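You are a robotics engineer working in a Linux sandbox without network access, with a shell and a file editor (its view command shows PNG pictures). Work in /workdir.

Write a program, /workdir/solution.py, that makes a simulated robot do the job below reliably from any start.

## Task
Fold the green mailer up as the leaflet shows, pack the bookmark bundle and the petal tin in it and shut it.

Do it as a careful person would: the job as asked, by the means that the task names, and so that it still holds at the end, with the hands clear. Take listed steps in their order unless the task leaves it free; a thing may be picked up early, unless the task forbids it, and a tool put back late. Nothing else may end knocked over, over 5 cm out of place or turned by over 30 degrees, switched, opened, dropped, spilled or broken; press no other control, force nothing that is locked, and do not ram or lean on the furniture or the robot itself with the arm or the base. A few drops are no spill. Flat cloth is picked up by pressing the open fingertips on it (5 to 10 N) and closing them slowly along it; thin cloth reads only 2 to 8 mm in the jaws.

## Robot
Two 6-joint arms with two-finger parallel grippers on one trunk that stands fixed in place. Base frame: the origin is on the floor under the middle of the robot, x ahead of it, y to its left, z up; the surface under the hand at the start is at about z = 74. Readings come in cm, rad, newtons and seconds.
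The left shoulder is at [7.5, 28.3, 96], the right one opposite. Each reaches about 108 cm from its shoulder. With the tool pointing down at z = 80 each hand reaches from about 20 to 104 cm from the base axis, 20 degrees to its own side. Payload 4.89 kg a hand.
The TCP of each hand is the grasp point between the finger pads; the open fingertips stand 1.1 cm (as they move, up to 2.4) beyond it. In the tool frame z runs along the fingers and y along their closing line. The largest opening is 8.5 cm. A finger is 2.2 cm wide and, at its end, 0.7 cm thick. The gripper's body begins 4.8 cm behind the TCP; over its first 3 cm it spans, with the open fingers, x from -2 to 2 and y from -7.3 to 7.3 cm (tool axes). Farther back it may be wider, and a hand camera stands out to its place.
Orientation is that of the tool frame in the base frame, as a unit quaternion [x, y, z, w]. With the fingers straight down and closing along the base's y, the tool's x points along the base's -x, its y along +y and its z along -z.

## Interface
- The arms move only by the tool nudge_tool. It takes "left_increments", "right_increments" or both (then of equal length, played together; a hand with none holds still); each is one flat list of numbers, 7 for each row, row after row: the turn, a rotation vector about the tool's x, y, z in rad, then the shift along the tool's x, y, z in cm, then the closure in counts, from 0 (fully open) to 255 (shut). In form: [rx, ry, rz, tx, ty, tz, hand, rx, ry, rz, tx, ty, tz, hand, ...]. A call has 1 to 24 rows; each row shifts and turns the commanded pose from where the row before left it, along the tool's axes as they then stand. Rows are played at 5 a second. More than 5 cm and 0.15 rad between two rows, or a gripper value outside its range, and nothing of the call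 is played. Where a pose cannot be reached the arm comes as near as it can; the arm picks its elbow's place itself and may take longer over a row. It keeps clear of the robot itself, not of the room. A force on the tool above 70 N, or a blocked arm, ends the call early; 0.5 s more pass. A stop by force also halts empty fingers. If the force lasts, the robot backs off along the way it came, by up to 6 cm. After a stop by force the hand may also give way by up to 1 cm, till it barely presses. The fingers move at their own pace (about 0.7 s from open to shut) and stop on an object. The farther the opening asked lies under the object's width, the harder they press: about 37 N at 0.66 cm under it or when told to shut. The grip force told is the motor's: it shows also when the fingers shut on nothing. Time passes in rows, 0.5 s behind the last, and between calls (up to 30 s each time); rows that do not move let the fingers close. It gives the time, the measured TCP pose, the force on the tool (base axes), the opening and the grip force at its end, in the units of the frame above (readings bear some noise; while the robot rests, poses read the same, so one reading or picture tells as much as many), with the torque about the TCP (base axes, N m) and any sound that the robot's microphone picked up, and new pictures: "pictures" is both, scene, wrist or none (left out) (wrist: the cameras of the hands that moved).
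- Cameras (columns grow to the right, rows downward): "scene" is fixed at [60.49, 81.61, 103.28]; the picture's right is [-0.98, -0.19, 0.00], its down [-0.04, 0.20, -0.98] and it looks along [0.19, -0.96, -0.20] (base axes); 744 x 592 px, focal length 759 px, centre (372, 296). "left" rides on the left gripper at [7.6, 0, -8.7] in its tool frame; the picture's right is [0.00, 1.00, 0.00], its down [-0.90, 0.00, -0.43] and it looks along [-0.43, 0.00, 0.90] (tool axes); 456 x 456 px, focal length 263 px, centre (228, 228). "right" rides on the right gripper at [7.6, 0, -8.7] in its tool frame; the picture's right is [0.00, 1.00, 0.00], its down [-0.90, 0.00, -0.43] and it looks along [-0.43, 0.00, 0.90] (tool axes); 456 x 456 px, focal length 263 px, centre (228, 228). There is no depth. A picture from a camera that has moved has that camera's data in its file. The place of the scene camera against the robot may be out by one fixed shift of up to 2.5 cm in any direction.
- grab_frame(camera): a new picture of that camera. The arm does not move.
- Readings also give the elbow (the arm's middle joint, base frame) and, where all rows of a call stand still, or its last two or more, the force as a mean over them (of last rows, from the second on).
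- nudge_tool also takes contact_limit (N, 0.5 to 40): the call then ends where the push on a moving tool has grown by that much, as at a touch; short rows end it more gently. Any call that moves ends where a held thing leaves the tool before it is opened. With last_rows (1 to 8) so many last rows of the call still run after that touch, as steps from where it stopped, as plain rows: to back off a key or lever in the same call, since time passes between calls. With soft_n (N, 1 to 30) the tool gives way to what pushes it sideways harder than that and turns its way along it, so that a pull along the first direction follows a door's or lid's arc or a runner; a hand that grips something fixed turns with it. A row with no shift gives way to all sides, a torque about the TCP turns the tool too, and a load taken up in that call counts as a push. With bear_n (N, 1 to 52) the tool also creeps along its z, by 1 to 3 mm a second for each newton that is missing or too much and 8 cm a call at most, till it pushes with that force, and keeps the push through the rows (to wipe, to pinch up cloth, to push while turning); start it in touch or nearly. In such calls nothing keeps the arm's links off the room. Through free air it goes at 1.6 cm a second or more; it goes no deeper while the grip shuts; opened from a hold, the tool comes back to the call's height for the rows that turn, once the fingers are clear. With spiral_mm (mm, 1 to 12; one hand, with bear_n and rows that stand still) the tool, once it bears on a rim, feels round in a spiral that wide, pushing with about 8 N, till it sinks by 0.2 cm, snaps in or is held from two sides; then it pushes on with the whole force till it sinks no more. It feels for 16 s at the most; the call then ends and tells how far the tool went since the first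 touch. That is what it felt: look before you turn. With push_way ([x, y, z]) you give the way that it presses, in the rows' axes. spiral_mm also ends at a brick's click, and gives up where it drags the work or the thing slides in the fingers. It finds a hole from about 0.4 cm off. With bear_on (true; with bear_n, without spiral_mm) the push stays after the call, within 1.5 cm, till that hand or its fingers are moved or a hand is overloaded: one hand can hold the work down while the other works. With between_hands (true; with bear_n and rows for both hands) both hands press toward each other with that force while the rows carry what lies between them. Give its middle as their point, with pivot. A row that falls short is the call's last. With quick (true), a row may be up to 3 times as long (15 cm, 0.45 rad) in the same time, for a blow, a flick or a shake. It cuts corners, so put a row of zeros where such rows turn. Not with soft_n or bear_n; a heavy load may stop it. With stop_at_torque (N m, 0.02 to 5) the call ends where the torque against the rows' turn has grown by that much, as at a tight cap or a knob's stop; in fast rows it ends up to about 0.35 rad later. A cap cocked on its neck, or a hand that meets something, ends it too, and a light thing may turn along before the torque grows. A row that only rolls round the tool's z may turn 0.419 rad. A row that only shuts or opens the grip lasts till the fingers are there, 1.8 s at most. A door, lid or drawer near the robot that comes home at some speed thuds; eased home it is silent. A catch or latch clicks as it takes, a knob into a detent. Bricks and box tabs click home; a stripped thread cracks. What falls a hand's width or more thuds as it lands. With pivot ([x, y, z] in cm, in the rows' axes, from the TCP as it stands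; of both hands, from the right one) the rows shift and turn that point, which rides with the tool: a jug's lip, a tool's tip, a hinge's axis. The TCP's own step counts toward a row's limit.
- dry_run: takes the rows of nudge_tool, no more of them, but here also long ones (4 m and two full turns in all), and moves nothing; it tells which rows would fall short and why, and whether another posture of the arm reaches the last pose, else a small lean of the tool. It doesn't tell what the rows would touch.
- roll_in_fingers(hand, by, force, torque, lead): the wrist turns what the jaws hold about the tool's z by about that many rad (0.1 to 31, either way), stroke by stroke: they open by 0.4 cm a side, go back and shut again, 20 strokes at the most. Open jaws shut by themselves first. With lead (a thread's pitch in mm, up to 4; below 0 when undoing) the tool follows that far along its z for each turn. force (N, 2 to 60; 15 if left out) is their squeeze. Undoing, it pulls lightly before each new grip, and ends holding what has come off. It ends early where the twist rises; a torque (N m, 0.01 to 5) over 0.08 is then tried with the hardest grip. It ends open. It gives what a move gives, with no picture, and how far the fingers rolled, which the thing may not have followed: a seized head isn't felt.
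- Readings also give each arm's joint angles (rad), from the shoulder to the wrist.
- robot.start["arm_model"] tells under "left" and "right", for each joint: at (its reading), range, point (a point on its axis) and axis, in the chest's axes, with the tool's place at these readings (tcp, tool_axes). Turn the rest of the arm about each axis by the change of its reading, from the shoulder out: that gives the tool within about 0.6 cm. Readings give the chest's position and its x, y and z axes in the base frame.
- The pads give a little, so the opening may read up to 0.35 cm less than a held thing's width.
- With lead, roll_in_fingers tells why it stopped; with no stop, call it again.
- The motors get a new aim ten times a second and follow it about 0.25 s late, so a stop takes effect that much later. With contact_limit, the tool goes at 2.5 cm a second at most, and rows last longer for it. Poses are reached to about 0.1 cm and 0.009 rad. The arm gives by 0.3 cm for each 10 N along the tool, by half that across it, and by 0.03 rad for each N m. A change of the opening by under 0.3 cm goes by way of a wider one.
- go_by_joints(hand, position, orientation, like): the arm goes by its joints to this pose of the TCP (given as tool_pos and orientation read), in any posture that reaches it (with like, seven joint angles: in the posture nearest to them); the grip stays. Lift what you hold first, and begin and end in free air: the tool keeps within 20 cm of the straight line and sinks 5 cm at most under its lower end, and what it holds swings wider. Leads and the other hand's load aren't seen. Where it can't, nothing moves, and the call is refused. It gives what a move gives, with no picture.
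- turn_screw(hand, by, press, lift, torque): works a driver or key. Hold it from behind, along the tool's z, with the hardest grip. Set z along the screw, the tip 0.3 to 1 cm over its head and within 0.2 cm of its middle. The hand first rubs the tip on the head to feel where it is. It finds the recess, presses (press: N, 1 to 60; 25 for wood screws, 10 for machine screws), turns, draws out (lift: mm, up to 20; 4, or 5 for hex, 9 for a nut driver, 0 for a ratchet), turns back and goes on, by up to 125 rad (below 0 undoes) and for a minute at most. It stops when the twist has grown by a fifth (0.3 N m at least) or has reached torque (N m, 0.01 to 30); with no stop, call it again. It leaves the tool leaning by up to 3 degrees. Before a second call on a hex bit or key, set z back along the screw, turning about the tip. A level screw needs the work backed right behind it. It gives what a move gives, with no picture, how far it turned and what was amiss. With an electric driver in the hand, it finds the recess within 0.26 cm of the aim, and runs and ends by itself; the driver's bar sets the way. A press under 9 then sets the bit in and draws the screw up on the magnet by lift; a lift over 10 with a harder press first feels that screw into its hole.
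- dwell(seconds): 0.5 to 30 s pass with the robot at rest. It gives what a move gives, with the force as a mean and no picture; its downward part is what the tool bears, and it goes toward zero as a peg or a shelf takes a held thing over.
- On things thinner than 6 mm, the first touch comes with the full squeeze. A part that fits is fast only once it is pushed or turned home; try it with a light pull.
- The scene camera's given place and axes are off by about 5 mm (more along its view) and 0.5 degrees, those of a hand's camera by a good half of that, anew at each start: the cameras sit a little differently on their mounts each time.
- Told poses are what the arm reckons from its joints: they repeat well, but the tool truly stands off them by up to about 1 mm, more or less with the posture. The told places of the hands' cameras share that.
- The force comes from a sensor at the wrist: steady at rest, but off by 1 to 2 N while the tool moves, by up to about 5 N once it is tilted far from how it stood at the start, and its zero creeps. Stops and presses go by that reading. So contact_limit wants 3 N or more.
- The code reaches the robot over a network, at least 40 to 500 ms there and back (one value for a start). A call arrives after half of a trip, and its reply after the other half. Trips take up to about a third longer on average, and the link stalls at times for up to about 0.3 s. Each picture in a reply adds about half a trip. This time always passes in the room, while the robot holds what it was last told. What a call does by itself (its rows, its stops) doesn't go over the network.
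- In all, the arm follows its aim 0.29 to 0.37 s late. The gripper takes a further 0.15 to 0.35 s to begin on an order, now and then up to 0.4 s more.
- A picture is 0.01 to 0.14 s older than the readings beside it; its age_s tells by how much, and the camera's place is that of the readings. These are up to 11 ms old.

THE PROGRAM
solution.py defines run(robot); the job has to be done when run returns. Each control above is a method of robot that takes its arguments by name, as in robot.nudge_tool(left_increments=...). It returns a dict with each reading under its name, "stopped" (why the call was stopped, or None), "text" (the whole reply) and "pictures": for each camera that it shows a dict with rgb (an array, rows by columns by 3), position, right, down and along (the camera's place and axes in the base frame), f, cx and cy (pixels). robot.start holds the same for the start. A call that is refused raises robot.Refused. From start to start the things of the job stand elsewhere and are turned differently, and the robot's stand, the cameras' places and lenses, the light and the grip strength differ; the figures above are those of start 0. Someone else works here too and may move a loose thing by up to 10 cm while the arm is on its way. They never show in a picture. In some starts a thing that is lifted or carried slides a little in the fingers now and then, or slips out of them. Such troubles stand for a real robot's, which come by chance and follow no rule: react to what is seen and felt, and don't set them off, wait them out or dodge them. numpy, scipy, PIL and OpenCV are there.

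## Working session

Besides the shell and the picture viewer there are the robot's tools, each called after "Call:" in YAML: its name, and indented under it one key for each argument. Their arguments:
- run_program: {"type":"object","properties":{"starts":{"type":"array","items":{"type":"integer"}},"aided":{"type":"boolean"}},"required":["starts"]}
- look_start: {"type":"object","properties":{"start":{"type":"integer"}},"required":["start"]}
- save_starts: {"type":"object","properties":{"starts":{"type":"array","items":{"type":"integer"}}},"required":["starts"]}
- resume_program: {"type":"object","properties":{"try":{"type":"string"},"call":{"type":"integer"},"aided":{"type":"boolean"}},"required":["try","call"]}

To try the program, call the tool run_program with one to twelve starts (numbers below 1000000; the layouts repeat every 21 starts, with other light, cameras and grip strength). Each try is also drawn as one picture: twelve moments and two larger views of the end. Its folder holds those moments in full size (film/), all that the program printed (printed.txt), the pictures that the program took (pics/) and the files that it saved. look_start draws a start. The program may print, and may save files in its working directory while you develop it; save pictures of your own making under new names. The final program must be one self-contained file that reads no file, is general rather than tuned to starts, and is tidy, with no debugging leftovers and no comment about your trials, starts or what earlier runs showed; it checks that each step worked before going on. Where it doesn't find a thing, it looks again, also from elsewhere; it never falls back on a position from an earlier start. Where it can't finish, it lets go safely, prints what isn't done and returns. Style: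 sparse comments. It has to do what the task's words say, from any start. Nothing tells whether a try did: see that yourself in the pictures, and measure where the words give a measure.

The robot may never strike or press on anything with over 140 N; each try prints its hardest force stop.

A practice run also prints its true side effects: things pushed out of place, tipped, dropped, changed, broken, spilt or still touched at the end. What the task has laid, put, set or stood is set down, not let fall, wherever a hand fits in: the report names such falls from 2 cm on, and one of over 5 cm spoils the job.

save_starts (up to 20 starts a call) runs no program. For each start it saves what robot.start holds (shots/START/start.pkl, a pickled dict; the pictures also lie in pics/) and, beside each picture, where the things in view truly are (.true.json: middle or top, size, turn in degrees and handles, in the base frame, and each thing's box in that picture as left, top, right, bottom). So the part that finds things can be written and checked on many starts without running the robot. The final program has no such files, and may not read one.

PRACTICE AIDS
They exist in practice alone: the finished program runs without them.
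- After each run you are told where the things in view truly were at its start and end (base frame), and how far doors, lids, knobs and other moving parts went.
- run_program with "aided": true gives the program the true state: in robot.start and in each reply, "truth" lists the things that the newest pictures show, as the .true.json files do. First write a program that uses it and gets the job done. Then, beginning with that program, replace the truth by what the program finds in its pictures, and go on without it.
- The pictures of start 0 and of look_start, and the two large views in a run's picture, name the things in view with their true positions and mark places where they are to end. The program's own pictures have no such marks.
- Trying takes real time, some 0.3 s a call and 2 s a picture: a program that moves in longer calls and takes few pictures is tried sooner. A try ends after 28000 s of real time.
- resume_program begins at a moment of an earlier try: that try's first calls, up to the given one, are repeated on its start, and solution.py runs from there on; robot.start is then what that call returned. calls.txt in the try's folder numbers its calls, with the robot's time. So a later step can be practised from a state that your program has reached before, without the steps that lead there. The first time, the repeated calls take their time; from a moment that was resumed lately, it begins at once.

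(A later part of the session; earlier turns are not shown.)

```bash
cd /workdir; cat dev/p/core.py dev/p/model.py
```

```text
"""Folds the green mailer, packs it and shuts it. Lengths are in cm, angles in degrees."""
import itertools
import re

import cv2
import numpy as np
from scipy import ndimage
from scipy.spatial.transform import Rotation

TABLE = 74.0
TIP = 2.4
FULL = 8.53
STIFFNESS = 20.0
RIGHT, LEFT = 1, -1
NAME = {RIGHT: "right", LEFT: "left"}
X, Y, UP = np.eye(3)
HALF = 0.15
GREEN, PINK, YELLOW = 0.06, 0.12, -0.22


class Trouble(Exception):
    pass


class Setback(Trouble):
    pass


def vec(*values):
    return np.array(values, float)


def unit(v):
    return v / np.linalg.norm(v)


def cos(degrees):
    return np.cos(np.radians(degrees))


def sin(degrees):
    return np.sin(np.radians(degrees))


def wrap(degrees):
    return (degrees + 180) % 360 - 180


def ramp(x, xs, ys):
    return float(np.interp(x, xs, ys))


def way(azimuth):
    return np.stack([cos(azimuth), sin(azimuth), 0 * azimuth], axis=-1)


def azimuth(v):
    return np.degrees(np.arctan2(v[1], v[0]))


def turn(axis, degrees):
    return Rotation.from_rotvec(np.asarray(axis, float) * np.radians(degrees)).as_matrix()


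def attitude(camera, lean=0.0, toward=0.0):
    """Fingers down, the hand's camera on the given side, the wrist leaning toward an azimuth."""
    return turn(way(toward + 90), lean) @ turn(UP, camera) @ np.diag([1.0, -1.0, -1.0])


def reach_of_fingers(gap):
    """How far the fingertips stand behind their place when shut."""
    return np.sqrt(5.715 ** 2 - (gap / 2 - 0.55) ** 2) - 5.69


class Pose:
    """Where the ends of the shut fingers are, the tool's axes, and the opening."""

    def __init__(self, p, R, gap=0.0):
        self.p, self.R, self.gap = np.asarray(p, float), R, gap

    @property
    def tcp(self):
        return self.p - TIP * self.R[:, 2]

    @property
    def wrist(self):
        return self.p - 26.6 * self.R[:, 2]

    def moved(self, shift):
        return Pose(self.p + shift, self.R, self.gap)

    def raised(self, height):
        return self.moved(UP * height)

    def backed(self, length):
        return self.moved(-length * self.R[:, 2])

    def opened(self, gap):
        return Pose(self.p, self.R, gap)

    def turned(self, R, about):
        return Pose(about + R @ (self.p - about), R @ self.R, self.gap)


def touching(point, push, R, gap=0.0):
    """The pose in which the fingertips, pushing along push, just touch a face at point."""
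    n = R.T @ unit(push)
    ahead = reach_of_fingers(gap)
    corners = [vec(x, y * (gap / 2 + thick), ahead - back)
               for x in (-1, 1) for y in (-1, 1) for thick, back in ((0.6, 0.05), (1.2, 0.7))]
    lead = max(c @ n for c in corners)
    return Pose(point - lead * unit(push), R, gap)


def shoulder(side):
    return vec(6, -42 * side, 96)


def nearer_hand(point):
    return min(NAME, key=lambda side: np.linalg.norm(point - shoulder(side)))


def homeward(side, point):
    """The azimuth from a point to where that hand has most room."""
    return azimuth(vec(40, -20 * side, 0) - point)


def spare_reach(side, pose):
    return 89 - np.linalg.norm(pose.wrist - shoulder(side))


def viewpoint(target, bearing, lean, distance, gap=0.0):
    """The pose in which the hand's camera sees the target from that side and distance."""
    R = attitude(bearing, lean, bearing)
    return Pose(target - R @ (distance * vec(-0.12, 0, 1) + vec(7.6, 0, -8.7 - TIP)), R, gap)


class Place:
    """A frame on the table. The mailer's has x to its right side and y to its lid."""

    def __init__(self, x, y, yaw):
        self.o, self.yaw, self.M = vec(x, y, TABLE), yaw, turn(UP, yaw)

    def point(self, p):
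        return self.o + np.asarray(p, float) @ self.M.T

    def local(self, p):
        return (p - self.o) @ self.M

    def pose(self, pose, side):
        """A pose of this frame in the base frame; mirrored for the left side."""
        mirror = np.diag([side, 1.0, 1.0])
        return Pose(self.point(mirror @ pose.p), self.M @ mirror @ pose.R @ np.diag([1.0, side, 1.0]), pose.gap)

    def toward(self, goal, about=np.zeros(3)):
        """The places on the way to goal, turning about a point of this frame."""
        start, shift, swing = self.point(about), goal.point(about) - self.point(about), wrap(goal.yaw - self.yaw)
        places = []
        for t in np.linspace(0, 1, int(max(np.linalg.norm(shift), abs(swing) / 3)) + 2):
            yaw = self.yaw + t * swing
            places.append(Place(*(start + t * shift - turn(UP, yaw) @ about)[:2], yaw))
        return places


class Arms:
    def __init__(self, robot):
        self.robot, self.now, self.clicks, self.left_over = robot, robot.start, 0, {}
        self.aim = {side: self.measured(side, FULL) for side in NAME}

    def read(self, side, what):
        return np.array(self.now[f"{NAME[side]}_{what}"], float)

    def measured(self, side, gap=None):
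        R = Rotation.from_quat(self.read(side, "orientation")).as_matrix()
        return Pose(self.read(side, "tool_pos") + TIP * R[:, 2], R, self.gap(side) if gap is None else gap)

    def gap(self, side):
        return float(self.read(side, "finger_gap"))

    def force(self, side):
        return self.read(side, "wrist_force")

    @staticmethod
    def lean_and_heading(side, pose):
        """The heading is counted so that the wrist's last joint never has to pass its stop."""
        up = -pose.R[:, 2]
        axis = np.cross(UP, up)
        lean = axis / max(np.linalg.norm(axis), 1e-9) * np.arccos(np.clip(up[2], -1, 1))
        heading = azimuth(Rotation.from_rotvec(-lean).apply(pose.R[:, 0]))
        out = pose.wrist - shoulder(side)
        middle = azimuth(out) - side * np.degrees(np.arcsin(13.3 / max(np.hypot(*out[:2]), 20))) + 180
        return lean, middle + wrap(heading - middle)

    def steps(self, side, path, stride, swing):
        out, a = [], self.aim[side]
        for b in path:
            (lean_a, head_a), (lean_b, head_b) = self.lean_and_heading(side, a), self.lean_and_heading(side, b)
            if abs(wrap(head_b - head_a)) < 20:
                head_b = head_a + wrap(head_b - head_a)
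            leaning, turning = np.linalg.norm(lean_b - lean_a), np.radians(abs(head_b - head_a))
            coupling = max(np.linalg.norm(lean_a), np.linalg.norm(lean_b))
            angle = np.sqrt(leaning ** 2 + turning ** 2 + coupling * leaning * turning)
            n = max(1, int(np.ceil(max(np.linalg.norm(b.p - a.p) / stride, angle / swing) - 1e-6)))
            for t in np.arange(1, n + 1) / n:
                R = Rotation.from_rotvec(lean_a + t * (lean_b - lean_a)).as_matrix()
                out.append(Pose(a.p + t * (b.p - a.p), R @ attitude(head_a + t * (head_b - head_a)), b.gap))
            a = b
        return out

    def rows(self, side, steps):
        out, a = [], self.aim[side]
        for b in steps:
            out += [*Rotation.from_matrix(a.R.T @ b.R).as_rotvec(), *(a.R.T @ (b.tcp - a.tcp)),
                    round(255 * np.clip(1 - b.gap / FULL, 0, 1))]
            a = b
        return [float(v) for v in out]

    def play(self, paths, speed=18.0, swing=0.12, **options):
        """Moves the hands along their paths together. Gives why it was stopped, if it was."""
        plan = {side: self.steps(side, path, speed / 5, swing) for side, path in paths.items()}
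        n = max(map(len, plan.values()))
        plan = {side: steps + steps[-1:] * (n - len(steps)) for side, steps in plan.items()}
        for i in range(0, n, 24):
            part = {side: steps[i:i + 24] for side, steps in plan.items()}
            rows = {f"{NAME[side]}_increments": self.rows(side, steps) for side, steps in part.items()}
            self.now = self.robot.nudge_tool(**rows, **options)
            self.clicks += self.now["text"].count("click")
            why = self.now["stopped"] or "out of reach" in self.now["text"] and "out of reach"
            if why:
                row = min(i + int(next(iter(re.findall(r"row (\d+)", why)), 1)), n)
                self.left_over = {side: plan[side][row - 1:] if side in plan else [self.aim[side]] for side in NAME}
                self.aim = {side: self.measured(side, path[0].gap) for side, path in self.left_over.items()}
                return why
            self.aim.update({side: steps[-1] for side, steps in part.items()})
        return None

    def move(self, paths, **options):
        """Like play, where nothing should stop the hands. It goes on where card springs out of the fingers."""
        for _ in range(4):
            why, paths = self.play(paths, **options), self.left_over
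            if not why:
                return
            if "left the tool" not in why:
                break
        raise Setback(why)


def both_halves(half):
    return half + [(-x, y) for x, y in reversed(half)]


def cut_out():
    """Each panel of the blank: its parent, the way it sticks out, its outline from hinge to hinge."""
    panels = {
        "base": (None, None, both_halves([(9.32, -5.65), (9.32, 5.65)])),
        "front": ("base", -Y, both_halves([(9.02, -5.65), (9.02, -11.45)])),
        "back": ("base", Y, both_halves([(9.02, 5.65), (9.02, 11.45)])),
        "lid": ("back", Y, both_halves([(8.25, 11.45), (8.25, 22.37)])),
        "tuck": ("lid", Y, both_halves([(7.7, 22.37), (7.7, 25.3), (7.45, 26.4), (6.7, 27.2), (5.6, 27.5)])),
    }
    ear = [(9.02, 5.95), (13.75, 5.95), (14.2, 6.5), (14.2, 9.6), (11.75, 11.03), (9.02, 11.24)]
    one_side = {
        "front ear": ("front", [(x, -y) for x, y in ear]),
        "back ear": ("back", ear),
        "wing": ("lid", [(8.25, 11.6), (10.05, 12.4), (11.7, 14.1), (13.07, 16.3), (13.07, 20), (8.25, 21.72)]),
        "outer": ("base", [(9.32, -5.65), (15.13, -5.77), (15.13, 5.77), (9.32, 5.65)]),
        "top": ("outer", [(15.13, -5.45), (15.8, -5.4), (15.8, 5.4), (15.13, 5.45)]),
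        "inner": ("top", [(15.8, -5.32), (21.38, -5.05), (21.38, 5.05), (15.8, 5.32)]),
    }
    for side in NAME:
        for name, (parent, outline) in one_side.items():
            parent = (parent, side) if parent in one_side else parent
            panels[name, side] = (parent, side * X, [(side * x, y) for x, y in outline])
    return panels


class Panel:
    def __init__(self, parent, out, outline):
        self.parent, self.out = parent, out
        self.corners = np.array([(x, y, HALF) for x, y in outline])
        self.sides = np.roll(self.corners, -1, axis=0) - self.corners
        normals = np.cross(self.sides, UP) / np.linalg.norm(self.sides, axis=1, keepdims=True)
        self.normals = normals * np.sign((self.corners[0] - self.corners.mean(axis=0)) @ normals[0])

    def outside(self, points):
        """How far points of the flat blank lie outside this panel."""
        return (points @ self.normals.T - (self.corners * self.normals).sum(axis=1)).max(axis=-1)

    def rim(self, spacing=0.4):
        counts = (np.linalg.norm(self.sides, axis=1) / spacing).astype(int)
        points = [corner + side * (k + 0.5) / n for corner, side, n in zip(self.corners, self.sides, counts)
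                  for k in range(n)]
        return np.array(points), np.repeat(self.normals, counts, axis=0)


PANELS = {name: Panel(*spec) for name, spec in cut_out().items()}


def all_rims():
    """Points on the panels' rims: their panel, place and outward normal, and whose crease they lie on, if any."""
    rims = []
    for i, (name, panel) in enumerate(PANELS.items()):
        points, normals = panel.rim()
        crease = np.full(len(points), -1)
        for j, (other, neighbour) in enumerate(PANELS.items()):
            if other == panel.parent or neighbour.parent == name:
                crease[neighbour.outside(points + 0.02 * normals) < 0] = max(i, j)
        rims.append((np.full(len(points), i), points, normals, crease))
    return [np.concatenate(column) for column in zip(*rims)]


RIM_PANEL, RIM, RIM_NORMAL, RIM_CREASE = all_rims()


def carried(frames, panel, points):
    """Points of the flat blank, each carried along by its panel."""
    R, t = (np.array(column)[panel] for column in zip(*frames.values()))
    return np.einsum("nij,nj->ni", R, points) + t


class Mailer(Place):
    """The mailer's place and the angles of its creases."""

    def __init__(self, x, y, yaw, folds=None):
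        super().__init__(x, y, yaw)
        self.folds = {**dict.fromkeys(PANELS, 0.0), **(folds or {})}

    def stepped(self, steps):
        x, y = self.o[:2] + [steps.get(axis, 0) for axis in "xy"]
        folds = {name: angle + steps.get(name, 0) for name, angle in self.folds.items()}
        return Mailer(x, y, self.yaw + steps.get("yaw", 0), folds)

    def folded(self, folds):
        return Mailer(*self.o[:2], self.yaw, self.folds | folds)

    def moved_to(self, place):
        return Mailer(*place.o[:2], place.yaw, self.folds)

    def frames(self):
        """For each panel, the turn and shift that take the flat blank's points to the base frame."""
        frames = {"base": (self.M, self.o)}
        for name, panel in list(PANELS.items())[1:]:
            R, t = frames[panel.parent]
            fold = turn(np.cross(panel.out, UP), self.folds[name])
            frames[name] = R @ fold, t + R @ (panel.corners[0] - fold @ panel.corners[0])
        return frames


def hidden(frames, eye, points, beyond=False):
    """Whether some panel lies between the eye and each point, or anywhere along that ray."""
    blocked = np.zeros(len(points), bool)
    for name, (R, t) in frames.items():
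        start, rays = (eye - t) @ R, (points - eye) @ R
        depth = (HALF - start[2]) / (rays[:, 2] + 1e-9)
        near = beyond or depth < 1 - 0.1 / np.linalg.norm(rays, axis=1)
        blocked |= near & (depth > 0) & (PANELS[name].outside(start + depth[:, None] * rays) < 0.1)
    return blocked


class View:
    """The part of a hand's picture that its fingers leave free. mount corrects the camera's turn and place."""

    def __init__(self, picture, mount):
        self.rgb = np.asarray(picture["rgb"], np.float32)[:int(picture["cy"] + 0.08 * picture["f"])]
        self.told = np.array([picture[key] for key in ("right", "down", "along")], float)
        self.position, self.f = np.array(picture["position"], float), picture["f"]
        self.centre, self.mount = vec(picture["cx"], picture["cy"]) - 0.5, mount
        red, green, blue = cv2.split(cv2.GaussianBlur(self.rgb, (0, 0), 0.6))
        self.green = (green - red) / (green + red + 20)
        ratios = (red / (green + 1))[self.green > 2 * GREEN]
        self.foreign = red - green * (np.median(ratios) if ratios.size else 0.7)
        self.apart = self.foreign / (0.17 * green + 8)
        self.pink = (np.minimum(red - green, 2 * (blue - green) + 50)) / (red + green + 20)
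        self.white, self.light = np.log(blue + 10), np.log(red + green + 20)
        self.pale = self.white - np.log(np.maximum(red, blue) + 10)

    @property
    def eye(self):
        return self.position + self.mount[3:] @ self.told

    @property
    def axes(self):
        return Rotation.from_rotvec(self.mount[:3]).as_matrix() @ self.told

    def pixels(self, points):
        local = (points - self.eye) @ self.axes.T
        return self.centre + self.f * local[..., :2] / np.maximum(local[..., 2:], 1e-3)

    def on_level(self, pixel, z):
        ray = np.append((pixel - self.centre) / self.f, 1) @ self.axes
        return self.eye + ray * (z - self.eye[2]) / min(ray[2], -1e-3)

    def holds(self, pixels, margin=2):
        return ((pixels > margin) & (pixels < vec(*self.green.shape[::-1]) - 1 - margin)).all(axis=-1)

    @staticmethod
    def sample(image, pixels):
        return ndimage.map_coordinates(image, [pixels[..., 1], pixels[..., 0]], order=1, mode="nearest")

    def at(self, image, points):
        """The image's values at points of the room, NaN where they are out of view."""
        pixels = self.pixels(points)
        return np.where(self.holds(pixels), self.sample(image, pixels), np.nan)


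class Outline:
    """The points where the green of a mailer should end in a view: at its silhouette and beside its cut edges."""

    def __init__(self, mailer, view):
        def blocked(points, beyond=False):
            return hidden(frames, view.eye, carried(frames, RIM_PANEL, points), beyond)

        self.view, frames = view, mailer.frames()
        sight = np.array([(view.eye - t) @ R for R, t in frames.values()])[RIM_PANEL] - RIM
        distance = np.linalg.norm(sight, axis=1)
        face, bend = np.sign(sight[:, 2:]), np.array(list(mailer.folds.values()))[RIM_CREASE] * (RIM_CREASE >= 0)
        cut = (RIM_CREASE < 0) & (2 * HALF * (sight * RIM_NORMAL).sum(axis=1) * view.f > distance ** 2)
        corner = RIM + face * HALF * (UP - np.tan(np.radians(np.minimum(bend, 100)) / 2)[:, None] * RIM_NORMAL)
        free = ~cut & (np.abs(sight[:, 2]) > 0.15 * distance) & ((RIM_CREASE < 0) | (face[:, 0] < 0) & (bend > 30))
        free &= ~blocked(corner - 0.15 * RIM_NORMAL) & ~blocked(corner + 0.5 * RIM_NORMAL, True)
        cut &= ~blocked(RIM + 0.15 * RIM_NORMAL)
        kinds = [(free, corner, RIM_NORMAL)]
        kinds += [(cut & blocked(RIM + 3 * HALF * up, True), RIM + HALF * up, 0 * RIM - up) for up in (UP, -UP)]
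        keep, points, outward = (np.concatenate(column) for column in zip(*kinds))
        panel, tangent = np.tile(RIM_PANEL, 3), np.tile(np.cross(RIM_NORMAL, UP), (3, 1))
        keep &= view.holds(view.pixels(carried(frames, panel, points)))
        self.panel, self.points = panel[keep], points[keep]
        self.at = self.pixels(frames)
        along, away = (self.pixels(frames, 0.05 * step[keep]) - self.at for step in (tangent, outward))
        across = along[:, ::-1] * vec(1, -1) / np.linalg.norm(along, axis=1, keepdims=True)
        self.across = across * np.sign((across * away).sum(axis=1, keepdims=True))
        self.scale = view.f / np.tile(distance, 3)[keep]

    def pixels(self, frames, step=0.0):
        return self.view.pixels(carried(frames, self.panel, self.points + step))

    def shift(self, frames):
        return ((self.pixels(frames) - self.at) * self.across).sum(axis=1)

    def edges(self, window):
        """How many pixels farther out the green does end, NaN where it doesn't within window cm."""
        if not len(self.at):
            return np.zeros(0)
        limit = np.maximum(window * self.scale, 1.5)[:, None]
        steps = np.arange(-np.ceil(limit.max()) - 2, np.ceil(limit.max()) + 2.1, 0.5)
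        pixels = self.at[:, None] + steps[:, None] * self.across[:, None]
        foreign, apart = self.view.sample(self.view.foreign, pixels), self.view.sample(self.view.apart, pixels)
        rise, steps = foreign[:, 6:-2] - foreign[:, 2:-6], steps[4:-4]
        ends = (apart[:, :-8] < 1) & (apart[:, 5:-3].clip(min=apart[:, 8:]) > 0.8) & (np.abs(steps) <= limit)
        ends &= (rise > 5) & (rise >= np.roll(rise, 1, axis=1)) & (rise >= np.roll(rise, -1, axis=1))
        best = (ends * np.minimum(rise, 30) / (1 + (steps / limit) ** 2)).argmax(axis=1).clip(1, len(steps) - 2)
        before, peak, after = (rise[np.arange(len(best)), best + k] for k in (-1, 0, 1))
        between = np.clip(0.25 * (after - before) / np.maximum(2 * peak - before - after, 1e-3), -0.25, 0.25)
        return np.where(ends.any(axis=1), steps[best] + between, np.nan)


def fit(mailer, views, spread, mounts=(), windows=(1.2, 0.8, 0.5, 0.3, 0.2, 0.15)):
    """Adjusts the values named in spread, each known about that well, and the given camera mounts."""
    mount_spread = [0.005] * 3 + [0.25] * 3
    sigma = np.array([*spread.values()] + mount_spread * len(mounts))
    moved = np.concatenate([np.zeros(len(spread)), *mounts])
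    for window in windows:
        outlines, frames = [Outline(mailer, view) for view in views], mailer.frames()
        found = np.concatenate([outline.edges(window) for outline in outlines])
        scale = np.concatenate([outline.scale for outline in outlines])
        slopes = []
        for name in spread:
            nudged = mailer.stepped({name: 1e-3}).frames()
            slopes.append(np.concatenate([outline.shift(nudged) for outline in outlines]) / 1e-3)
        for mount in mounts:
            for k in range(6):
                mount[k] += 1e-5
                slopes.append(np.concatenate([outline.shift(frames) for outline in outlines]) / 1e-5)
                mount[k] -= 1e-5
        seen = ~np.isnan(found)
        J, found, step = np.array(slopes).T[seen], found[seen], np.zeros(len(sigma))
        noise = np.maximum(0.4 * window * scale[seen], 0.5)
        for _ in range(5):
            weight = 1 / (noise ** 2 + (found - J @ step) ** 2) ** 2 * noise ** 2 / 4
            step = np.linalg.solve(J.T * weight @ J + np.diag(sigma ** -2.0), J.T * weight @ found - moved / sigma ** 2)
        moved += step
        mailer = mailer.stepped(dict(zip(spread, step)))
        for mount, change in zip(mounts, step[len(spread):].reshape(-1, 6)):
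            mount += change
    return mailer


def agreement(mailer, views, names=PANELS, window=0.2):
    """How many outline points of these panels the views confirm, and how many they should show."""
    chosen = [i for i, name in enumerate(PANELS) if name in names]
    outlines = [Outline(mailer, view) for view in views]
    met = np.concatenate([~np.isnan(outline.edges(window))[np.isin(outline.panel, chosen)] for outline in outlines])
    return met.sum(), len(met)
```

```bash
cd /workdir; cat dev/p/find.py dev/p/dev.py; cat tmp/x.py; ls runs | tail -20
```

```text
def grid(xs, ys, z):
    return np.stack(np.meshgrid(xs, ys, [z], indexing="ij"), axis=-1)[:, :, 0]


def off_blank(points):
    """How far points of the mailer's frame lie outside the flat blank."""
    return np.min([panel.outside(points) for panel in PANELS.values()], axis=0)


def green_map(views, z):
    """Cells of 1 cm on the table's level: 1 where the views show green, -1 where not, 0 where none shows it."""
    cells = grid(np.arange(10, 140), np.arange(-110, 110), z)
    votes = sum(np.nan_to_num(np.sign(view.at(view.green, cells) - GREEN)) for view in views)
    return cells, np.sign(votes).astype(np.float32)


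def find_blank(views):
    cells, green = green_map(views, TABLE + 2 * HALF)
    around = grid(np.arange(-31, 32), np.arange(-31, 32), 0)
    found = []
    for yaw in range(0, 360, 6):
        off = off_blank(around @ turn(UP, yaw))
        shape = np.select([off < 0.1, off < 3], [1.0, -1.0]).astype(np.float32)
        likeness = cv2.filter2D(green, -1, shape, borderType=cv2.BORDER_CONSTANT) / np.abs(shape).sum()
        found.append((likeness.max(), *cells.reshape(-1, 3)[likeness.argmax(), :2], yaw))
    likeness, x, y, yaw = max(found)
    if likeness < 0.45:
        return None
    return fit(Mailer(x, y, wrap(yaw)), views, dict(x=3, y=3, yaw=10), windows=(2, 1.2, 0.8, 0.5, 0.4))


def find_table_edge(views, blank):
    """The table's near edge, as a place whose y points into the table."""
    def brightening(inward, offset):
        foot = way(inward)[..., None, :] * offset[..., None, None] + TABLE * UP
        points = foot + way(inward - 90)[..., None, :] * along[:, None]
        step = 0.7 * way(inward)[..., None, :]
        seen = []
        for view in views:
            outer, inner, deeper = (view.at(view.light, points + k * step) for k in (-1, 1, 4))
            rise = inner - outer - np.maximum(deeper - inner, 0)
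            seen.append(np.where(view.at(view.green, points + step) < GREEN, rise, np.nan))
        return np.nan_to_num(np.fmax.reduce(np.clip(seen, -0.1, 0.5)))

    along, inward, offset = np.arange(-100.0, 100, 4), 0, 55
    for turns, shifts in ((np.arange(-64, 65, 1.0), np.arange(-35, 35, 1.0)), (np.arange(-1, 1, 0.1),) * 2):
        inward, offset = np.meshgrid(inward + turns, offset + shifts)
        score = brightening(inward, offset).sum(axis=-1)
        score[(way(inward) * blank.o).sum(axis=-1) < offset] = 0
        best = score >= 0.98 * score.max()
        inward, offset = np.median(inward[best]), np.median(offset[best])
    return Place(*(offset * way(inward))[:2], inward - 90) if score.max() > 2 else None


def find_table_end(views, edge, blank, side):
    """Where along its edge the light table top ends on that side of the blank, or else passes out of view."""
    xs = edge.local(blank.o)[0] + side * np.arange(120.0)
    inner, outer = (edge.point(grid(xs + k * side, np.arange(2, 32), 0)) for k in (-0.8, 0.8))
    falls = [(view.at(view.light, inner) - view.at(view.light, outer)) * (view.at(view.green, outer) < GREEN)
             for view in views]
    score = np.nansum(np.clip(falls, -0.1, 0.25), axis=2).max(axis=0)
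    in_view = np.isfinite(falls).mean(axis=2).max(axis=0) > 0.6
    return xs[score.argmax()] if score.max() > 2.2 else xs[in_view.argmin() - 1]


class Thing:
    """Something to pack: white on top, with a pink flower that far from its middle."""

    def __init__(self, name, length, width, height, flower):
        self.name, self.length, self.width, self.height, self.flower = name, length, width, height, flower
        self.round = length == width
        if self.round:
            self.normals = way(np.arange(0, 360, 12.0))
            self.rim = self.normals * (width / 2 - 0.2)
        else:
            beside_band = [x for x in np.arange(-6, 6.1, 0.8) if abs(x) > 1.5]
            sides = [(x * X + s * width / 2 * Y, s * Y) for s in (-1, 1) for x in beside_band]
            ends = [(s * length / 2 * X + y * Y, s * X) for s in (-1, 1) for y in np.arange(-1.75, 1.8, 0.5)]
            self.rim, self.normals = map(np.array, zip(*sides, *ends))
        self.place = None

    def likeness(self, view, centres, yaw, widths):
        inner, outer = (centres[:, None, None] + (self.rim + s * widths[:, None, None] * self.normals) @ turn(UP, yaw).T
                        for s in (-1, 1))
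        rise = np.maximum(*(view.at(image, inner) - view.at(image, outer) for image in (view.white, view.pale)))
        return np.nan_to_num(np.clip(rise, -0.1, 0.25)).mean(axis=(1, 2)) / 0.25

    def could_bear(self, view, flower):
        """The flower on the tin has no yellow heart."""
        heart = flower + grid(np.linspace(-0.5, 0.5, 5), np.linspace(-0.5, 0.5, 5), 0)
        return not (self.round and (view.at(view.pink, heart) < YELLOW).any())

    def match(self, view, flower):
        """The likeliest place of this thing round a flower, and its likeness from 0 to 1."""
        def best_of(candidates, span, widths):
            shifts = grid(np.linspace(-span, span, 11), np.linspace(-span, span, 11), 0).reshape(-1, 3)
            scores = [(self.likeness(view, centre + shifts, yaw, widths), centre, yaw) for centre, yaw in candidates]
            score, centre, yaw = max(scores, key=lambda entry: entry[0].max())
            return score.max(), centre + shifts[score.argmax()], yaw

        yaws = [0] if self.round else np.arange(0, 360, 5.0)
        _, centre, yaw = best_of([(flower - self.flower * way(yaw), yaw) for yaw in yaws], 1.5, vec(0.5))
        yaws = [0] if self.round else yaw + np.arange(-4, 4.1)
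        return best_of([(centre, yaw) for yaw in yaws], 0.5, vec(0.15, 0.3, 0.5))


def flowers(view, z, count=4):
    """The pinkest spots of a view, as points at height z."""
    pink, pixels = view.pink.copy(), np.indices(view.pink.shape)[::-1].transpose(1, 2, 0)
    for _ in range(count):
        peak = pixels.reshape(-1, 2)[pink.argmax()]
        off = np.linalg.norm(pixels - peak, axis=-1) * np.linalg.norm(view.on_level(peak, z) - view.eye) / view.f
        if pink.max() > PINK:
            yield view.on_level(pixels[(off < 2.5) & (pink >= 0.7 * pink.max())].mean(axis=0), z)
        pink[off < 3.5] = 0


def find_thing(thing, views, z=TABLE):
    """Where the thing lies on a surface at height z, or None."""
    found = [thing.match(view, flower) for view in views for flower in flowers(view, z + thing.height)
             if thing.could_bear(view, flower)]
    score, centre, yaw = max(found, key=lambda match: match[0], default=(0, None, None))
    return Place(*centre[:2], yaw) if score > 0.75 else None


def relocate(mailer, views, step):
    """The mailer, folded as it is, where it best covers the green within twelve steps of its place."""
    frames, shifts = mailer.frames(), step * grid(np.arange(-12, 13), np.arange(-12, 13), 0).reshape(-1, 1, 3)
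    inside, outside = (carried(frames, RIM_PANEL, RIM + k * RIM_NORMAL)[::4] for k in (-0.3 - step / 2, 0.6 + step / 2))
    probes = [(view, inside, 1) for view in views]
    probes += [(view, outside[~hidden(frames, view.eye, outside, True)], -1) for view in views]
    found = []
    for swing in step * np.arange(-30, 31, 5):
        likeness = 0
        for view, points, sign in probes:
            green = view.at(view.green, (points - mailer.o) @ turn(UP, swing).T + mailer.o + shifts)
            likeness += sign * np.nan_to_num(np.sign(green - GREEN)).sum(axis=1) / max(len(points), 1)
        found.append((likeness.max(), *shifts[likeness.argmax(), 0, :2], swing))
    _, x, y, swing = max(found)
    return mailer.stepped(dict(x=x, y=y, yaw=swing))


def confirmed(mailer, views, names=PANELS, share=0.55):
    met, due = agreement(mailer, views, names)
    return met >= share * due


def merit(mailer, views, window=0.2):
    met, due = agreement(mailer, views, window=window)
    return met - 0.3 * due


def likeliest(mailers, views, window=0.2):
    return max(mailers, key=lambda mailer: merit(mailer, views, window))


def measure(mailer, views, loose, fast=()):
    """The mailer as the views show it. The creases in loose have just been worked, those in fast are locked."""
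    def fitted(guess, loose, windows):
        rough = dict(x=1, y=1, yaw=4) | {name: 8.0 for name in loose if name not in fast}
        return fit(fit(guess, views, rough, windows=windows), views, spread | rough, windows=(0.4, 0.3, 0.2, 0.15))

    spread = {name: 2.0 for name in list(PANELS)[1:] if name not in fast}
    moved = relocate(relocate(mailer, views, 1.0), views, 0.2)
    best = likeliest([fitted(mailer, loose, (1.2, 0.8, 0.5)), fitted(moved, loose, (0.5,))], views)
    for name in spread:
        if not confirmed(best, views, [name]):
            angles = [*range(-10, 121, 6), *best.folds[name] + np.arange(-9, 10, 2)]
            guess = likeliest([best.folded({name: angle}) for angle in angles], views, 0.3)
            if merit(guess, views, 0.3) > merit(best, views, 0.3) + 4:
                best = likeliest([best, fitted(guess, [name], (0.3,))], views)
    return best


def stands_out(mailer, views):
    """Whether green is seen above the mailer, where nothing of it should be."""
    above = mailer.point(grid(np.arange(-7, 8), np.arange(-6, 7), 13)).reshape(-1, 3)
    green = [view.at(view.green, above[~hidden(mailer.frames(), view.eye, above, True)]) > GREEN for view in views]
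    return np.concatenate(green).sum() > 30


import builtins, json, sys, time, traceback
np.set_printoptions(precision=2, suppress=True, linewidth=220)
_log = open('log.txt', 'w')
def print(*a): builtins.print(*a, file=_log, flush=True)
def truth(r): return {t['name'].replace('green mailer ', '').replace('green ', ''): t for t in r.get('truth', [])}
TN = {'front': 'front wall', 'back': 'back wall', 'lid': 'lid', 'tuck': 'tuck'}
for _s in NAME:
    for _a, _b in (('front ear', 'front ear'), ('back ear', 'back ear'), ('wing', 'lid wing'), ('outer', 'outer wall'), ('top', 'wall top'), ('inner', 'inner wall')): TN[_a, _s] = NAME[_s] + ' ' + _b
def ab(n): return n[0].upper() if isinstance(n, str) else ('R' if n[1] > 0 else 'L') + ''.join(w[0] for w in n[0].split())
def true_folds(T):
    out = {}
    for k, n in TN.items():
        t = T.get(n) or (next((v for m, v in T.items() if 'tuck' in m), None) if k == 'tuck' else None)
        if t and 'now' in t: out[k] = t['now']
    m = T.get('mailer')
    if m and 'back' not in out and m['tilt'] < 3:
        seen = [k for k in ('lid', ('back ear', 1), ('back ear', -1), ('wing', 1), ('wing', -1)) if TN[k] in T and (k == 'lid' or k[0] != 'wing' or 'lid' in out)]
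        def miss(B):
            fr = Mailer(*m['centre'][:2], m['yaw'], out | {'back': B}).frames()
            return sum(np.sum((fr[k][0] @ (PANELS[k].corners.min(0) + PANELS[k].corners.max(0)) / 2 + fr[k][1] - T[TN[k]]['centre']) ** 2) for k in seen)
        if seen and any(T[TN[k]]['centre'][2] > 75 for k in seen): out['back'] = min(np.arange(40, 100, 1.), key=miss)
    return out
def angles(T):
    m = T.get('mailer'); s = ''
    if m: s = 'M %.1f %.1f %.1f %d t%s | ' % (m['centre'][0], m['centre'][1], m['centre'][2] - 74.1, m['yaw'], m['tilt'])
    return s + ' '.join('%s=%.0f' % (ab(k), a) for k, a in true_folds(T).items() if abs(a) >= 2.5 and not (k[0] in ('outer', 'top', 'inner', 'front ear', 'back ear', 'wing') and abs(a - 90) < 3))
class Spy:
    def __init__(s, robot, n=0): s.r = robot; s.n = n; s.start = robot.start; s.Refused = robot.Refused; s.T = truth(robot.start); s.shots = []
    def __getattr__(s, k):
        f = getattr(s.r, k)
        def g(**kw):
            s.n += 1; r = f(**kw)
            odd = [l for l in r['text'].split('\n') if l and not l.startswith(('left_', 'right_', 'chest', 'time_s', 'left joints', 'right joints')) and 'commanded pose now lies' not in l and not l.startswith('stops so far')]
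            if odd and k not in ('grab_frame', 'dry_run'): print('  #%d NOTE' % s.n, ' / '.join(odd).replace('; the commanded pose is now the measured one', '')[:200])
            if k == 'grab_frame': s.T.update(truth(r)); s.shots.append((s.n, kw['camera']))
            else: s.T = {}
            return r
        return g
def enc(v):
    if isinstance(v, np.ndarray): return {'@': 'arr', 'v': v.tolist()}
    if isinstance(v, np.generic): return v.item()
    if isinstance(v, dict): return {'@': 'dict', 'v': [[enc(a), enc(b)] for a, b in v.items()]}
    if isinstance(v, tuple): return {'@': 'tuple', 'v': [enc(a) for a in v]}
    if isinstance(v, list): return [enc(a) for a in v]
    if isinstance(v, (Place, Pose, Thing)): return {'@': type(v).__name__, 'v': enc(v.__dict__)}
    return v
def dec(v):
    if isinstance(v, list): return [dec(a) for a in v]
    if not isinstance(v, dict): return v
    k, v = v['@'], v['v']
    if k == 'arr': return np.array(v)
    if k == 'dict': return {dec(a): dec(b) for a, b in v}
    if k == 'tuple': return tuple(dec(v))
    o = object.__new__(globals()[k]); o.__dict__.update(dec(v)); return o
OPT = dict(trace=(), snap=(), fix=False, until=99)
class DevJob(Job):
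    def say(s, *a): print('#%d %.0fs' % (s.arms.robot.n, s.arms.now['time_s']), *a)
    def where(s):
        f = sys._getframe(2)
        while f.f_code.co_name in ('work', 'do', 'press', '<dictcomp>', '<listcomp>', 'grab_front', 'drop_front', 'look', 'grab_wall', 'drop_wall', '<lambda>'): f = f.f_back
        return f.f_code.co_name, f.f_lineno - f.f_code.co_firstlineno
    def snap(s):
        r = s.arms.robot; return angles(truth(r.grab_frame(camera='scene')))
    def work(s, paths, **o):
        name, line = s.where()
        try: Job.work(s, paths, **o)
        finally:
            if name in OPT['trace'] or name in OPT['snap']:
                a = s.arms; t = ' '.join('%s%s F%s%s' % (NAME[h][0], '*' * (h in paths), np.round(s.box.M.T @ a.force(h)).astype(int), ' g%.2f' % a.gap(h) if a.gap(h) > .01 else '') for h in NAME)
                s.say(name, line, t, s.snap() if name in OPT['snap'] else '')
    def compare(s, tag):
        T = s.arms.robot.T; m = T.get('mailer'); b = s.box
        if not m: return s.say(tag, 'est %.1f %.1f %.0f' % (*b.o[:2], b.yaw), ' '.join('%s=%.0f' % (ab(k), a) for k, a in b.folds.items() if abs(a) > 4))
        e = b.M.T @ (b.o - m['centre']); F = true_folds(T); dy = wrap(b.yaw - m['yaw'])
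        s.say(tag, angles(T), '| err %.2f %.2f %.1f' % (e[0], e[1], dy), ' '.join('%s%+.0f' % (ab(k), b.folds[k] - a) for k, a in F.items() if abs(b.folds[k] - a) > 2.5))
        if OPT['fix']:
            if np.hypot(*e[:2]) > .25 or abs(dy) > 1.6: s.box = b.moved_to(Place(*m['centre'][:2], m['yaw'])); s.say('FIXED')
            s.box = s.box.folded(F)
    def look(s, *a, **k):
        name, line = s.where(); n = len(s.arms.robot.shots); before = s.box
        try: return Job.look(s, *a, **k)
        finally:
            json.dump(enc(dict(before=before, args=list(a), after=s.box, shots=s.arms.robot.shots[n:], mounts=s.mounts, truth=s.arms.robot.T, name=name)), open('look_%03d.json' % s.arms.robot.n, 'w'))
            s.compare('look ' + name)
    def let_go(s):
        e = sys.exc_info()[1]; s.say('SETBACK', e, '<'.join('%s:%d' % (f.f_code.co_name, n - f.f_code.co_firstlineno) for f, n in list(traceback.walk_tb(e.__traceback__))[::-1] if f.f_code.co_name not in ('move', 'work', 'do', '<lambda>', 'insist')) if e else '', 'g %.2f %.2f' % (s.arms.gap(1), s.arms.gap(-1))); Job.let_go(s)
    def draw_near(s, *a): s.say('draw_near', *a[1:]); Job.draw_near(s, *a)
    def look_at_blank(s): Job.look_at_blank(s); f, OPT['fix'] = OPT['fix'], False; s.compare('blank'); OPT['fix'] = f
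    def slide_blank(s):
        Job.slide_blank(s); b = s.box; s.say('cage', *[(b.local(a.p)[:2].round(), int(a.R[2, 2] > -.9)) for a in s.arms.aim.values()], 'to', b.o[:2], round(b.yaw))
    def calibrate(s):
        if OPT.get('nocal'): return
        T = s.arms.robot.T; Job.calibrate(s); s.arms.robot.T = T; s.compare('calibrated')
    def spot(s, thing, *a):
        r = Job.spot(s, thing, *a); t = s.arms.robot.T.get(thing.name); p = thing.place
        s.say('spot', thing.name[-6:], p.o[:2], '%.0f' % p.yaw, 'err %s %.0f' % (p.o[:2] - t['centre'][:2], 0 if thing.round else wrap(p.yaw - t['yaw'])) if t else '')
        return r
def run(robot):
    ck = globals().get('CK'); job = DevJob(Spy(robot, ck['n'] if ck else 0)); first = 0
    if ck:
        d = dec(ck['state']); job.arms.aim = d.pop('aim', None) or {h: job.arms.measured(h, 0.0) for h in NAME}; job.arms.clicks = d.pop('clicks', 0); job.__dict__.update(d); first = ck['step']
    steps = job.steps()
    try:
        for i in range(first, min(len(steps), OPT['until'])):
            steps[i][1](); job.say('DONE', i, steps[i][0][:24], 'cpu %.0f' % time.process_time())
            json.dump(dict(n=job.arms.robot.n, step=i + 1, state=enc({**{k: v for k, v in job.__dict__.items() if k != 'arms'}, 'aim': job.arms.aim, 'clicks': job.arms.clicks})), open('ck_%d.json' % (i + 1), 'w'))
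    except Exception as e:
        job.say('TROUBLE', repr(e), ' < '.join('%s:%d' % (f.name, f.lineno) for f in traceback.extract_tb(e.__traceback__)[::-1]))
def _rs(s):
    s.do(-1, ear_grip(0), ear_grip(2), ear_grip(2), ear_grip(2).backed(9), speed=10)
    s.look(latched(1) | {("front ear", -1): 85, ("back ear", -1): 85})
    s.insist(lambda: s.rolled(1), lambda: s.roll_first(1), 'no', 2); raise Trouble('x')
DevJob.roll_sides = _rs
073_start12
073_start2
073_start213
073_start23
073_start24
073_start3
073_start45
074_start253
074_start254
074_start255
074_start259
074_start260
074_start262
074_start264
074_start265
074_start267
074_start268
074_start272
075_start260
076_start260
```

```bash
cd /workdir; cat dev/calls.py; ls runs/074_start253; head -c 1500 runs/074_start253/calls.txt; for r in runs/062* runs/065* runs/074*; do echo $r $(grep -ci click $r/calls.txt) $(ls $r | grep -c log.txt); done
```

```text
import sys,glob
for run in sys.argv[2:]:
    L=[l.split() for l in open(f'/workdir/runs/{run}/calls.txt') if l[0].isdigit()]
    t=0;out=[]
    for l in L:
        d=float(l[1])-t;t=float(l[1])
        if int(l[0])>=int(sys.argv[1]): out.append('[%s]'%l[0] if l[3]=='grab_frame' else '%.1f'%d)
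    print(run,' '.join(out)); print(' '.join(f.split('/')[-1][:5] for f in sorted(glob.glob(f'/workdir/runs/{run}/pics/*.png'))[-22:]))
calls.txt
film
film.png
pics
printed.txt
solution.py
1 2.5 s nudge_tool
2 2.6 s grab_frame
3 2.8 s grab_frame
4 7.2 s nudge_tool
5 7.3 s grab_frame
6 7.5 s grab_frame
7 12.5 s nudge_tool
8 15.1 s nudge_tool
9 15.2 s grab_frame
10 17.6 s nudge_tool
11 19.9 s nudge_tool
12 22.2 s nudge_tool
13 31.4 s nudge_tool
14 33.0 s nudge_tool
15 36.3 s nudge_tool
16 37.4 s nudge_tool
17 39.8 s nudge_tool
18 39.9 s grab_frame
19 43.5 s nudge_tool
20 43.6 s grab_frame
21 43.7 s grab_frame
22 47.0 s nudge_tool
23 48.5 s nudge_tool
24 49.8 s nudge_tool
25 60.1 s nudge_tool
26 65.0 s nudge_tool
27 66.3 s nudge_tool
28 69.4 s nudge_tool
29 69.5 s grab_frame
30 69.7 s grab_frame
31 74.1 s nudge_tool
32 76.4 s nudge_tool
33 77.7 s nudge_tool
34 88.5 s nudge_tool
35 91.2 s nudge_tool
36 92.5 s nudge_tool
37 95.8 s nudge_tool
38 95.9 s grab_frame
39 96.1 s grab_frame
40 99.4 s nudge_tool
41 100.9 s nudge_tool
42 102.2 s nudge_tool
43 106.4 s nudge_tool
44 107.7 s nudge_tool
45 110.6 s nudge_tool
46 110.7 s grab_frame
47 110.8 s grab_frame
48 113.9 s nudge_tool
49 116.4 s nudge_tool
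50 116.5 s grab_frame
51 119.9 s nudge_tool
52 120.0 s grab_frame
53 123.3 s nudge_tool
54 123.5 s grab_frame
55 126.8 s nudge_tool
56 129.9 s nudge_tool
57 130.0 s grab_frame
58 133.3 s nudge_tool
59 133.4 s grab_frame
60 136.8 s nudge_tool
61 136.9 s grab_frame
62 140.9 s nudge_tool
63 145.4 s nudge_tool
64 147.6 s nudge_tool
65 149.1 s nudge_tool
66 151.6 s nudge_tool
67 157.1 s nudge_tool
68 158.0 s nudge_tool
69 161.7 s nudge_tool
70 163.2 s nudge_tool
71 167.2 s nudgruns/062_start210 0 0
runs/062_start211 0 0
runs/062_start212 0 0
runs/062_start213 0 0
runs/062_start215 0 0
runs/062_start217 0 0
runs/062_start219 0 0
runs/062_start222 0 0
runs/062_start226 0 0
runs/062_start230 0 0
runs/065_start235 0 0
runs/065_start237 0 0
runs/065_start239 0 0
runs/065_start241 0 0
runs/065_start242 0 0
runs/065_start244 0 0
runs/065_start245 0 0
runs/065_start246 0 0
runs/065_start247 0 0
runs/065_start248 0 0
runs/065_start249 0 0
runs/065_start250 0 0
runs/074_start253 0 0
runs/074_start254 0 0
runs/074_start255 0 0
runs/074_start259 0 0
runs/074_start260 0 0
runs/074_start262 0 0
runs/074_start264 0 0
runs/074_start265 0 0
runs/074_start267 0 0
runs/074_start268 0 0
runs/074_start272 0 0
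```

```bash
cd /workdir; cat dev/logs; dev/logs 076 | tail -40; ls runs/076_start260 runs/076_start260/pics | head -60
```

```text
#!/bin/bash
# logs run [grep] [width]
for d in /workdir/runs/$1*/; do echo "== $(basename $d)"; cat $d/log.txt | sed -E 's/  +/ /g; s/\[ /[/g; s/ \]/]/g; s/-0\. /0 /g; s/\. / /g; s/\.\]/]/g; s/Rfe=9[01] //; s/Lfe=9[01] //; s/ Ro=90 Rt=8[01] Ri=9[89]/ R-ok/; s/ Lo=90 Lt=8[01] Li=9[89]/ L-ok/; s/ 0\.[01] (-?[0-9]+) t0 \|/ \1/; s/look //; s/array//g' | grep -v DONE | grep -E "${2:-.}" | cut -c1-${3:-170}; done
#164 465s _rs M 68.5 6.9 -88 F=74 Rfe=84 Rbe=85 Ro=51 Rt=36 Ri=71 Lfe=86 Lbe=85 B=67 | err 0.05 0.01 -0.4 Rbe+7 Rt+54 Ri-61
#167 481s square_walls 5 r F[0 1 0] l* F[0 -1 0] g4.96 M 68.5 6.9 -88 F=74 B=66 Rfe=84 Ro=51 Ri=71 Lfe=86 Lbe=85
#169 485s square_walls 5 r F[0 1 0] l* F[0 0 1] g0.28 M 68.2 6.9 -88 F=76 B=66 Rfe=84 Rbe=85 Ro=51 Ri=71 Lfe=86 Lbe=84
#172 494s square_walls 6 r* F[2 2 2] g8.52 l* F[2 -2 13] g0.28 M 68.4 6.9 -89 F=92 B=64 Rbe=85 Ro=51 Rt=36 Ri=71 Lfe=86 Lbe=84
#174 497s square_walls 8 r* F[3 7 4] g8.52 l F[0 -4 13] g0.32 M 68.3 6.8 -89 F=92 B=84 Rbe=86 Ro=52 Rt=40 Ri=80 Lfe=86 Lbe=84
#176 500s square_walls 11 r* F[-2 11 31] g8.52 l F[-1 -2 12] g0.32 M 68.3 6.8 -90 F=92 B=85 Ro=55 Rt=32 Lfe=86 Lbe=84
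#178 503s square_walls 14 r F[-1 9 30] g8.52 l* F[0 -1 -1] g3.00 M 68.2 6.8 -90 F=86 B=86 Rfe=86 Ro=54 Rt=32 Lfe=86 Lbe=84
#180 507s square_walls 15 r F[-1 8 29] g8.56 l* F[0 -1 -1] g2.60 M 68.2 6.8 -89 B=86 Ro=54 Rt=31 Lfe=86 Lbe=84
#182 510s square_walls 16 r F[0 9 28] g8.52 l* F[0 -5 12] g2.60 M 68.1 6.8 -90 B=86 Ro=54 Rt=31 Lfe=86 Lbe=84
#184 513s square_walls 17 r F[-1 9 28] g8.52 l* F[4 -2 13] g0.32 M 68.1 6.7 -90 B=86 Rbe=93 Ro=54 Rt=31
#186 514s square_walls 18 r F[-1 10 28] g8.52 l* F[3 -5 25] g0.32 M 68.1 6.7 -90 B=87 Ro=54 Rt=31
#188 519s square_walls 19 r* F[2 2 1] g8.52 l F[3 -6 26] g0.32 M 68.2 6.8 -89 F=87 B=87 Rt=34 Ri=71
#191 528s square_walls 22 r* F[1 1 0] g5.00 l F[3 -5 26] g0.32 M 68.3 6.8 -89 F=87 B=87 Rfe=84 Rt=34 Ri=71
#193 532s square_walls 22 r* F[1 1 0] g0.32 l F[1 -3 26] g0.28 M 68.6 6.9 -88 F=90 B=87 Rfe=87 Rbe=85 Ro=51 Ri=71
#195 534s square_walls 23 r* F[-2 2 1] g0.32 l F[2 -2 25] g0.32 M 68.4 6.8 -89 F=87 B=87 Rfe=84 Rbe=85 Ro=51 Ri=71
#197 538s square_walls 24 r* F[0 1 1] g3.48 l F[2 -1 26] g0.32 M 68.4 6.8 -89 F=87 B=87 Rfe=84 Ro=51 Rt=34 Ri=71
#199 541s square_walls M 68.4 6.8 -89 F=87 B=87 Rbe=85 | err 0.01 0.11 0.5 Rbe+7 Lfe+3
#201 547s roll_side 6 r* F[1 2 1] g6.12 l F[3 -3 25] g0.32 M 68.4 6.8 -89 F=87 B=87 Rfe=84 Ro=51 Rt=34 Ri=71
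#203 552s roll_side 8 r* F[-25 2 20] g4.72 l F[8 0 23] g0.32 M 68.5 6.6 -88 F=87 Ro=85 Ri=129 B=89
 #204 NOTE stopped in row 3 (right hand): the held thing left the tool
#206 556s seat_tabs 4 r* F[5 1 -1] g0.92 l F[-2 -1 15] g0.32 M 68.5 6.7 0.2 -88 t1 | F=87 Rt=58 Ri=122 B=86
#208 560s seat_tabs 6 r* F[-1 1 0] g0.92 l F[-2 -1 14] g0.32 M 68.5 6.7 0.2 -88 t1 | F=87 Rt=60 Ri=120 B=86
#210 562s seat_tabs 7 r* F[10 -1 16] g0.92 l F[-1 -2 14] g0.32 M 68.5 6.7 -88 F=87 Rt=60 Ri=119 B=88
#212 565s seat_tabs 8 r* F[-2 1 1] g1.96 l F[-1 -2 13] g0.32 M 68.5 6.7 -88 F=87 Rt=52 Ri=119 B=87
#214 571s roll_side 8 r* F[5 2 7] g1.12 l F[-4 -1 14] g0.32 M 68.6 6.8 -88 F=87 Rt=55 Ri=122 B=87
#216 573s seat_tabs 4 r* F[7 2 6] g0.92 l F[-4 -1 15] g0.32 M 68.6 6.8 -88 F=87 Rt=59 Ri=120 B=87
#218 576s seat_tabs 6 r* F[0 0 0] g0.92 l F[-3 -1 14] g0.32 M 68.6 6.8 -88 F=87 Rt=60 Ri=120 B=87
#220 578s seat_tabs 7 r* F[10 -6 34] g0.92 l F[-3 0 12] g0.32 M 68.6 6.8 -88 F=87 Rt=61 Ri=119 B=88
#222 581s seat_tabs 8 r* F[-1 1 0] g2.04 l F[-3 -1 13] g0.28 M 68.6 6.8 -88 F=87 B=87 Rt=54 Ri=117
#224 587s roll_side 8 r* F[5 0 6] g1.08 l F[-4 0 14] g0.28 M 68.6 6.8 -88 F=87 Rt=57 Ri=121 B=87
#226 589s seat_tabs 4 r* F[5 1 5] g0.92 l F[-4 0 13] g0.28 M 68.6 6.8 -88 F=87 Rt=59 Ri=120 B=87
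#228 592s seat_tabs 6 r* F[0 0 1] g0.92 l F[-3 -1 13] g0.28 M 68.6 6.8 -88 F=87 Rt=60 Ri=120 B=87
#230 595s seat_tabs 7 r* F[7 0 16] g0.96 l F[-3 0 14] g0.28 M 68.6 6.8 -88 F=87 B=87 Rt=61 Ri=119
#232 597s seat_tabs 8 r* F[-1 0 0] g1.96 l F[-2 -1 12] g0.28 M 68.6 6.8 -88 F=87 B=87 Rt=52 Ri=120
#234 599s roll_side 12 r* F[0 0 1] g1.96 l F[1 -1 15] g0.28 M 68.6 6.7 -88 F=87 Rfe=84 Rbe=85 Ro=52 Rt=32 Ri=76 B=87
#236 601s roll_side 13 r* F[0 1 1] l F[1 -1 13] g0.28 M 68.6 6.7 -88 F=87 Rfe=84 Rbe=85 Ro=52 Rt=32 Ri=77 B=87
#238 604s roll_side 13 r* F[3 -4 25] l F[2 -1 13] g0.32 M 68.6 6.7 -88 F=87 Rfe=86 Rbe=86 Ro=52 Rt=32 B=87
#240 607s roll_side 14 r* F[0 0 0] l F[1 -2 15] g0.28 M 68.6 6.7 -88 F=87 B=87 Rfe=84 Rt=32 Ri=76
#244 613s roll_first M 68.5 6.9 -88 F=74 Rfe=84 Rbe=85 Ro=52 Rt=32 Ri=76 Lfe=86 Lbe=85 B=66 | err 0.03 0.04 -0.2 Rfe+5 Rbe+9 Ro+48 Rt+58 Ri+13
#244 613s TROUBLE Trouble('x') _rs:1605 < run:1596
runs/076_start260:
calls.txt
film
film.png
log.txt
look_164.json
look_199.json
look_244.json
pics
printed.txt
solution.py

runs/076_start260/pics:
201_right.json
201_right.png
204_right.json
204_right.png
205_left.json
205_left.png
208_scene.json
208_scene.png
210_scene.json
210_scene.png
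213_scene.json
213_scene.png
215_scene.json
215_scene.png
217_scene.json
217_scene.png
219_scene.json
219_scene.png
221_scene.json
221_scene.png
223_scene.json
223_scene.png
225_scene.json
225_scene.png
227_scene.json
227_scene.png
229_scene.json
229_scene.png
232_scene.json
232_scene.png
234_scene.json
234_scene.png
236_scene.json
236_scene.png
238_scene.json
238_scene.png
240_right.json
240_right.png
242_scene.json
242_scene.png
244_scene.json
244_scene.png
247_scene.json
247_scene.png
249_scene.json
249_scene.png
251_scene.json
```

```bash
cd /workdir; ls runs/076_start260/pics | tail -14; grep -l click runs/0[4-7]*/log.txt 2>/dev/null | wc -l; for f in $(ls runs/0[4-7]*/log.txt); do c=$(grep -c -i 'click' $f); r=$(grep -c -E 'look roll_(first|second)' $f); l=$(grep -c 'look latch_side' $f); [ $r -gt 0 ] && echo "$(dirname $f | xargs basename) clicks=$c rolls=$r latchlooks=$l"; done | tail -80 | column -c 200; grep -h -i click runs/06*/log.txt | sed -E 's/#[0-9]+//' | sort | uniq -c | sort -rn | head
```

```text
273_scene.json
273_scene.png
275_scene.json
275_scene.png
277_scene.json
277_scene.png
279_scene.json
279_scene.png
281_scene.json
281_scene.png
284_right.json
284_right.png
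285_left.json
285_left.png
62
     46    NOTE heard: click, clickbash: column: command not found
```

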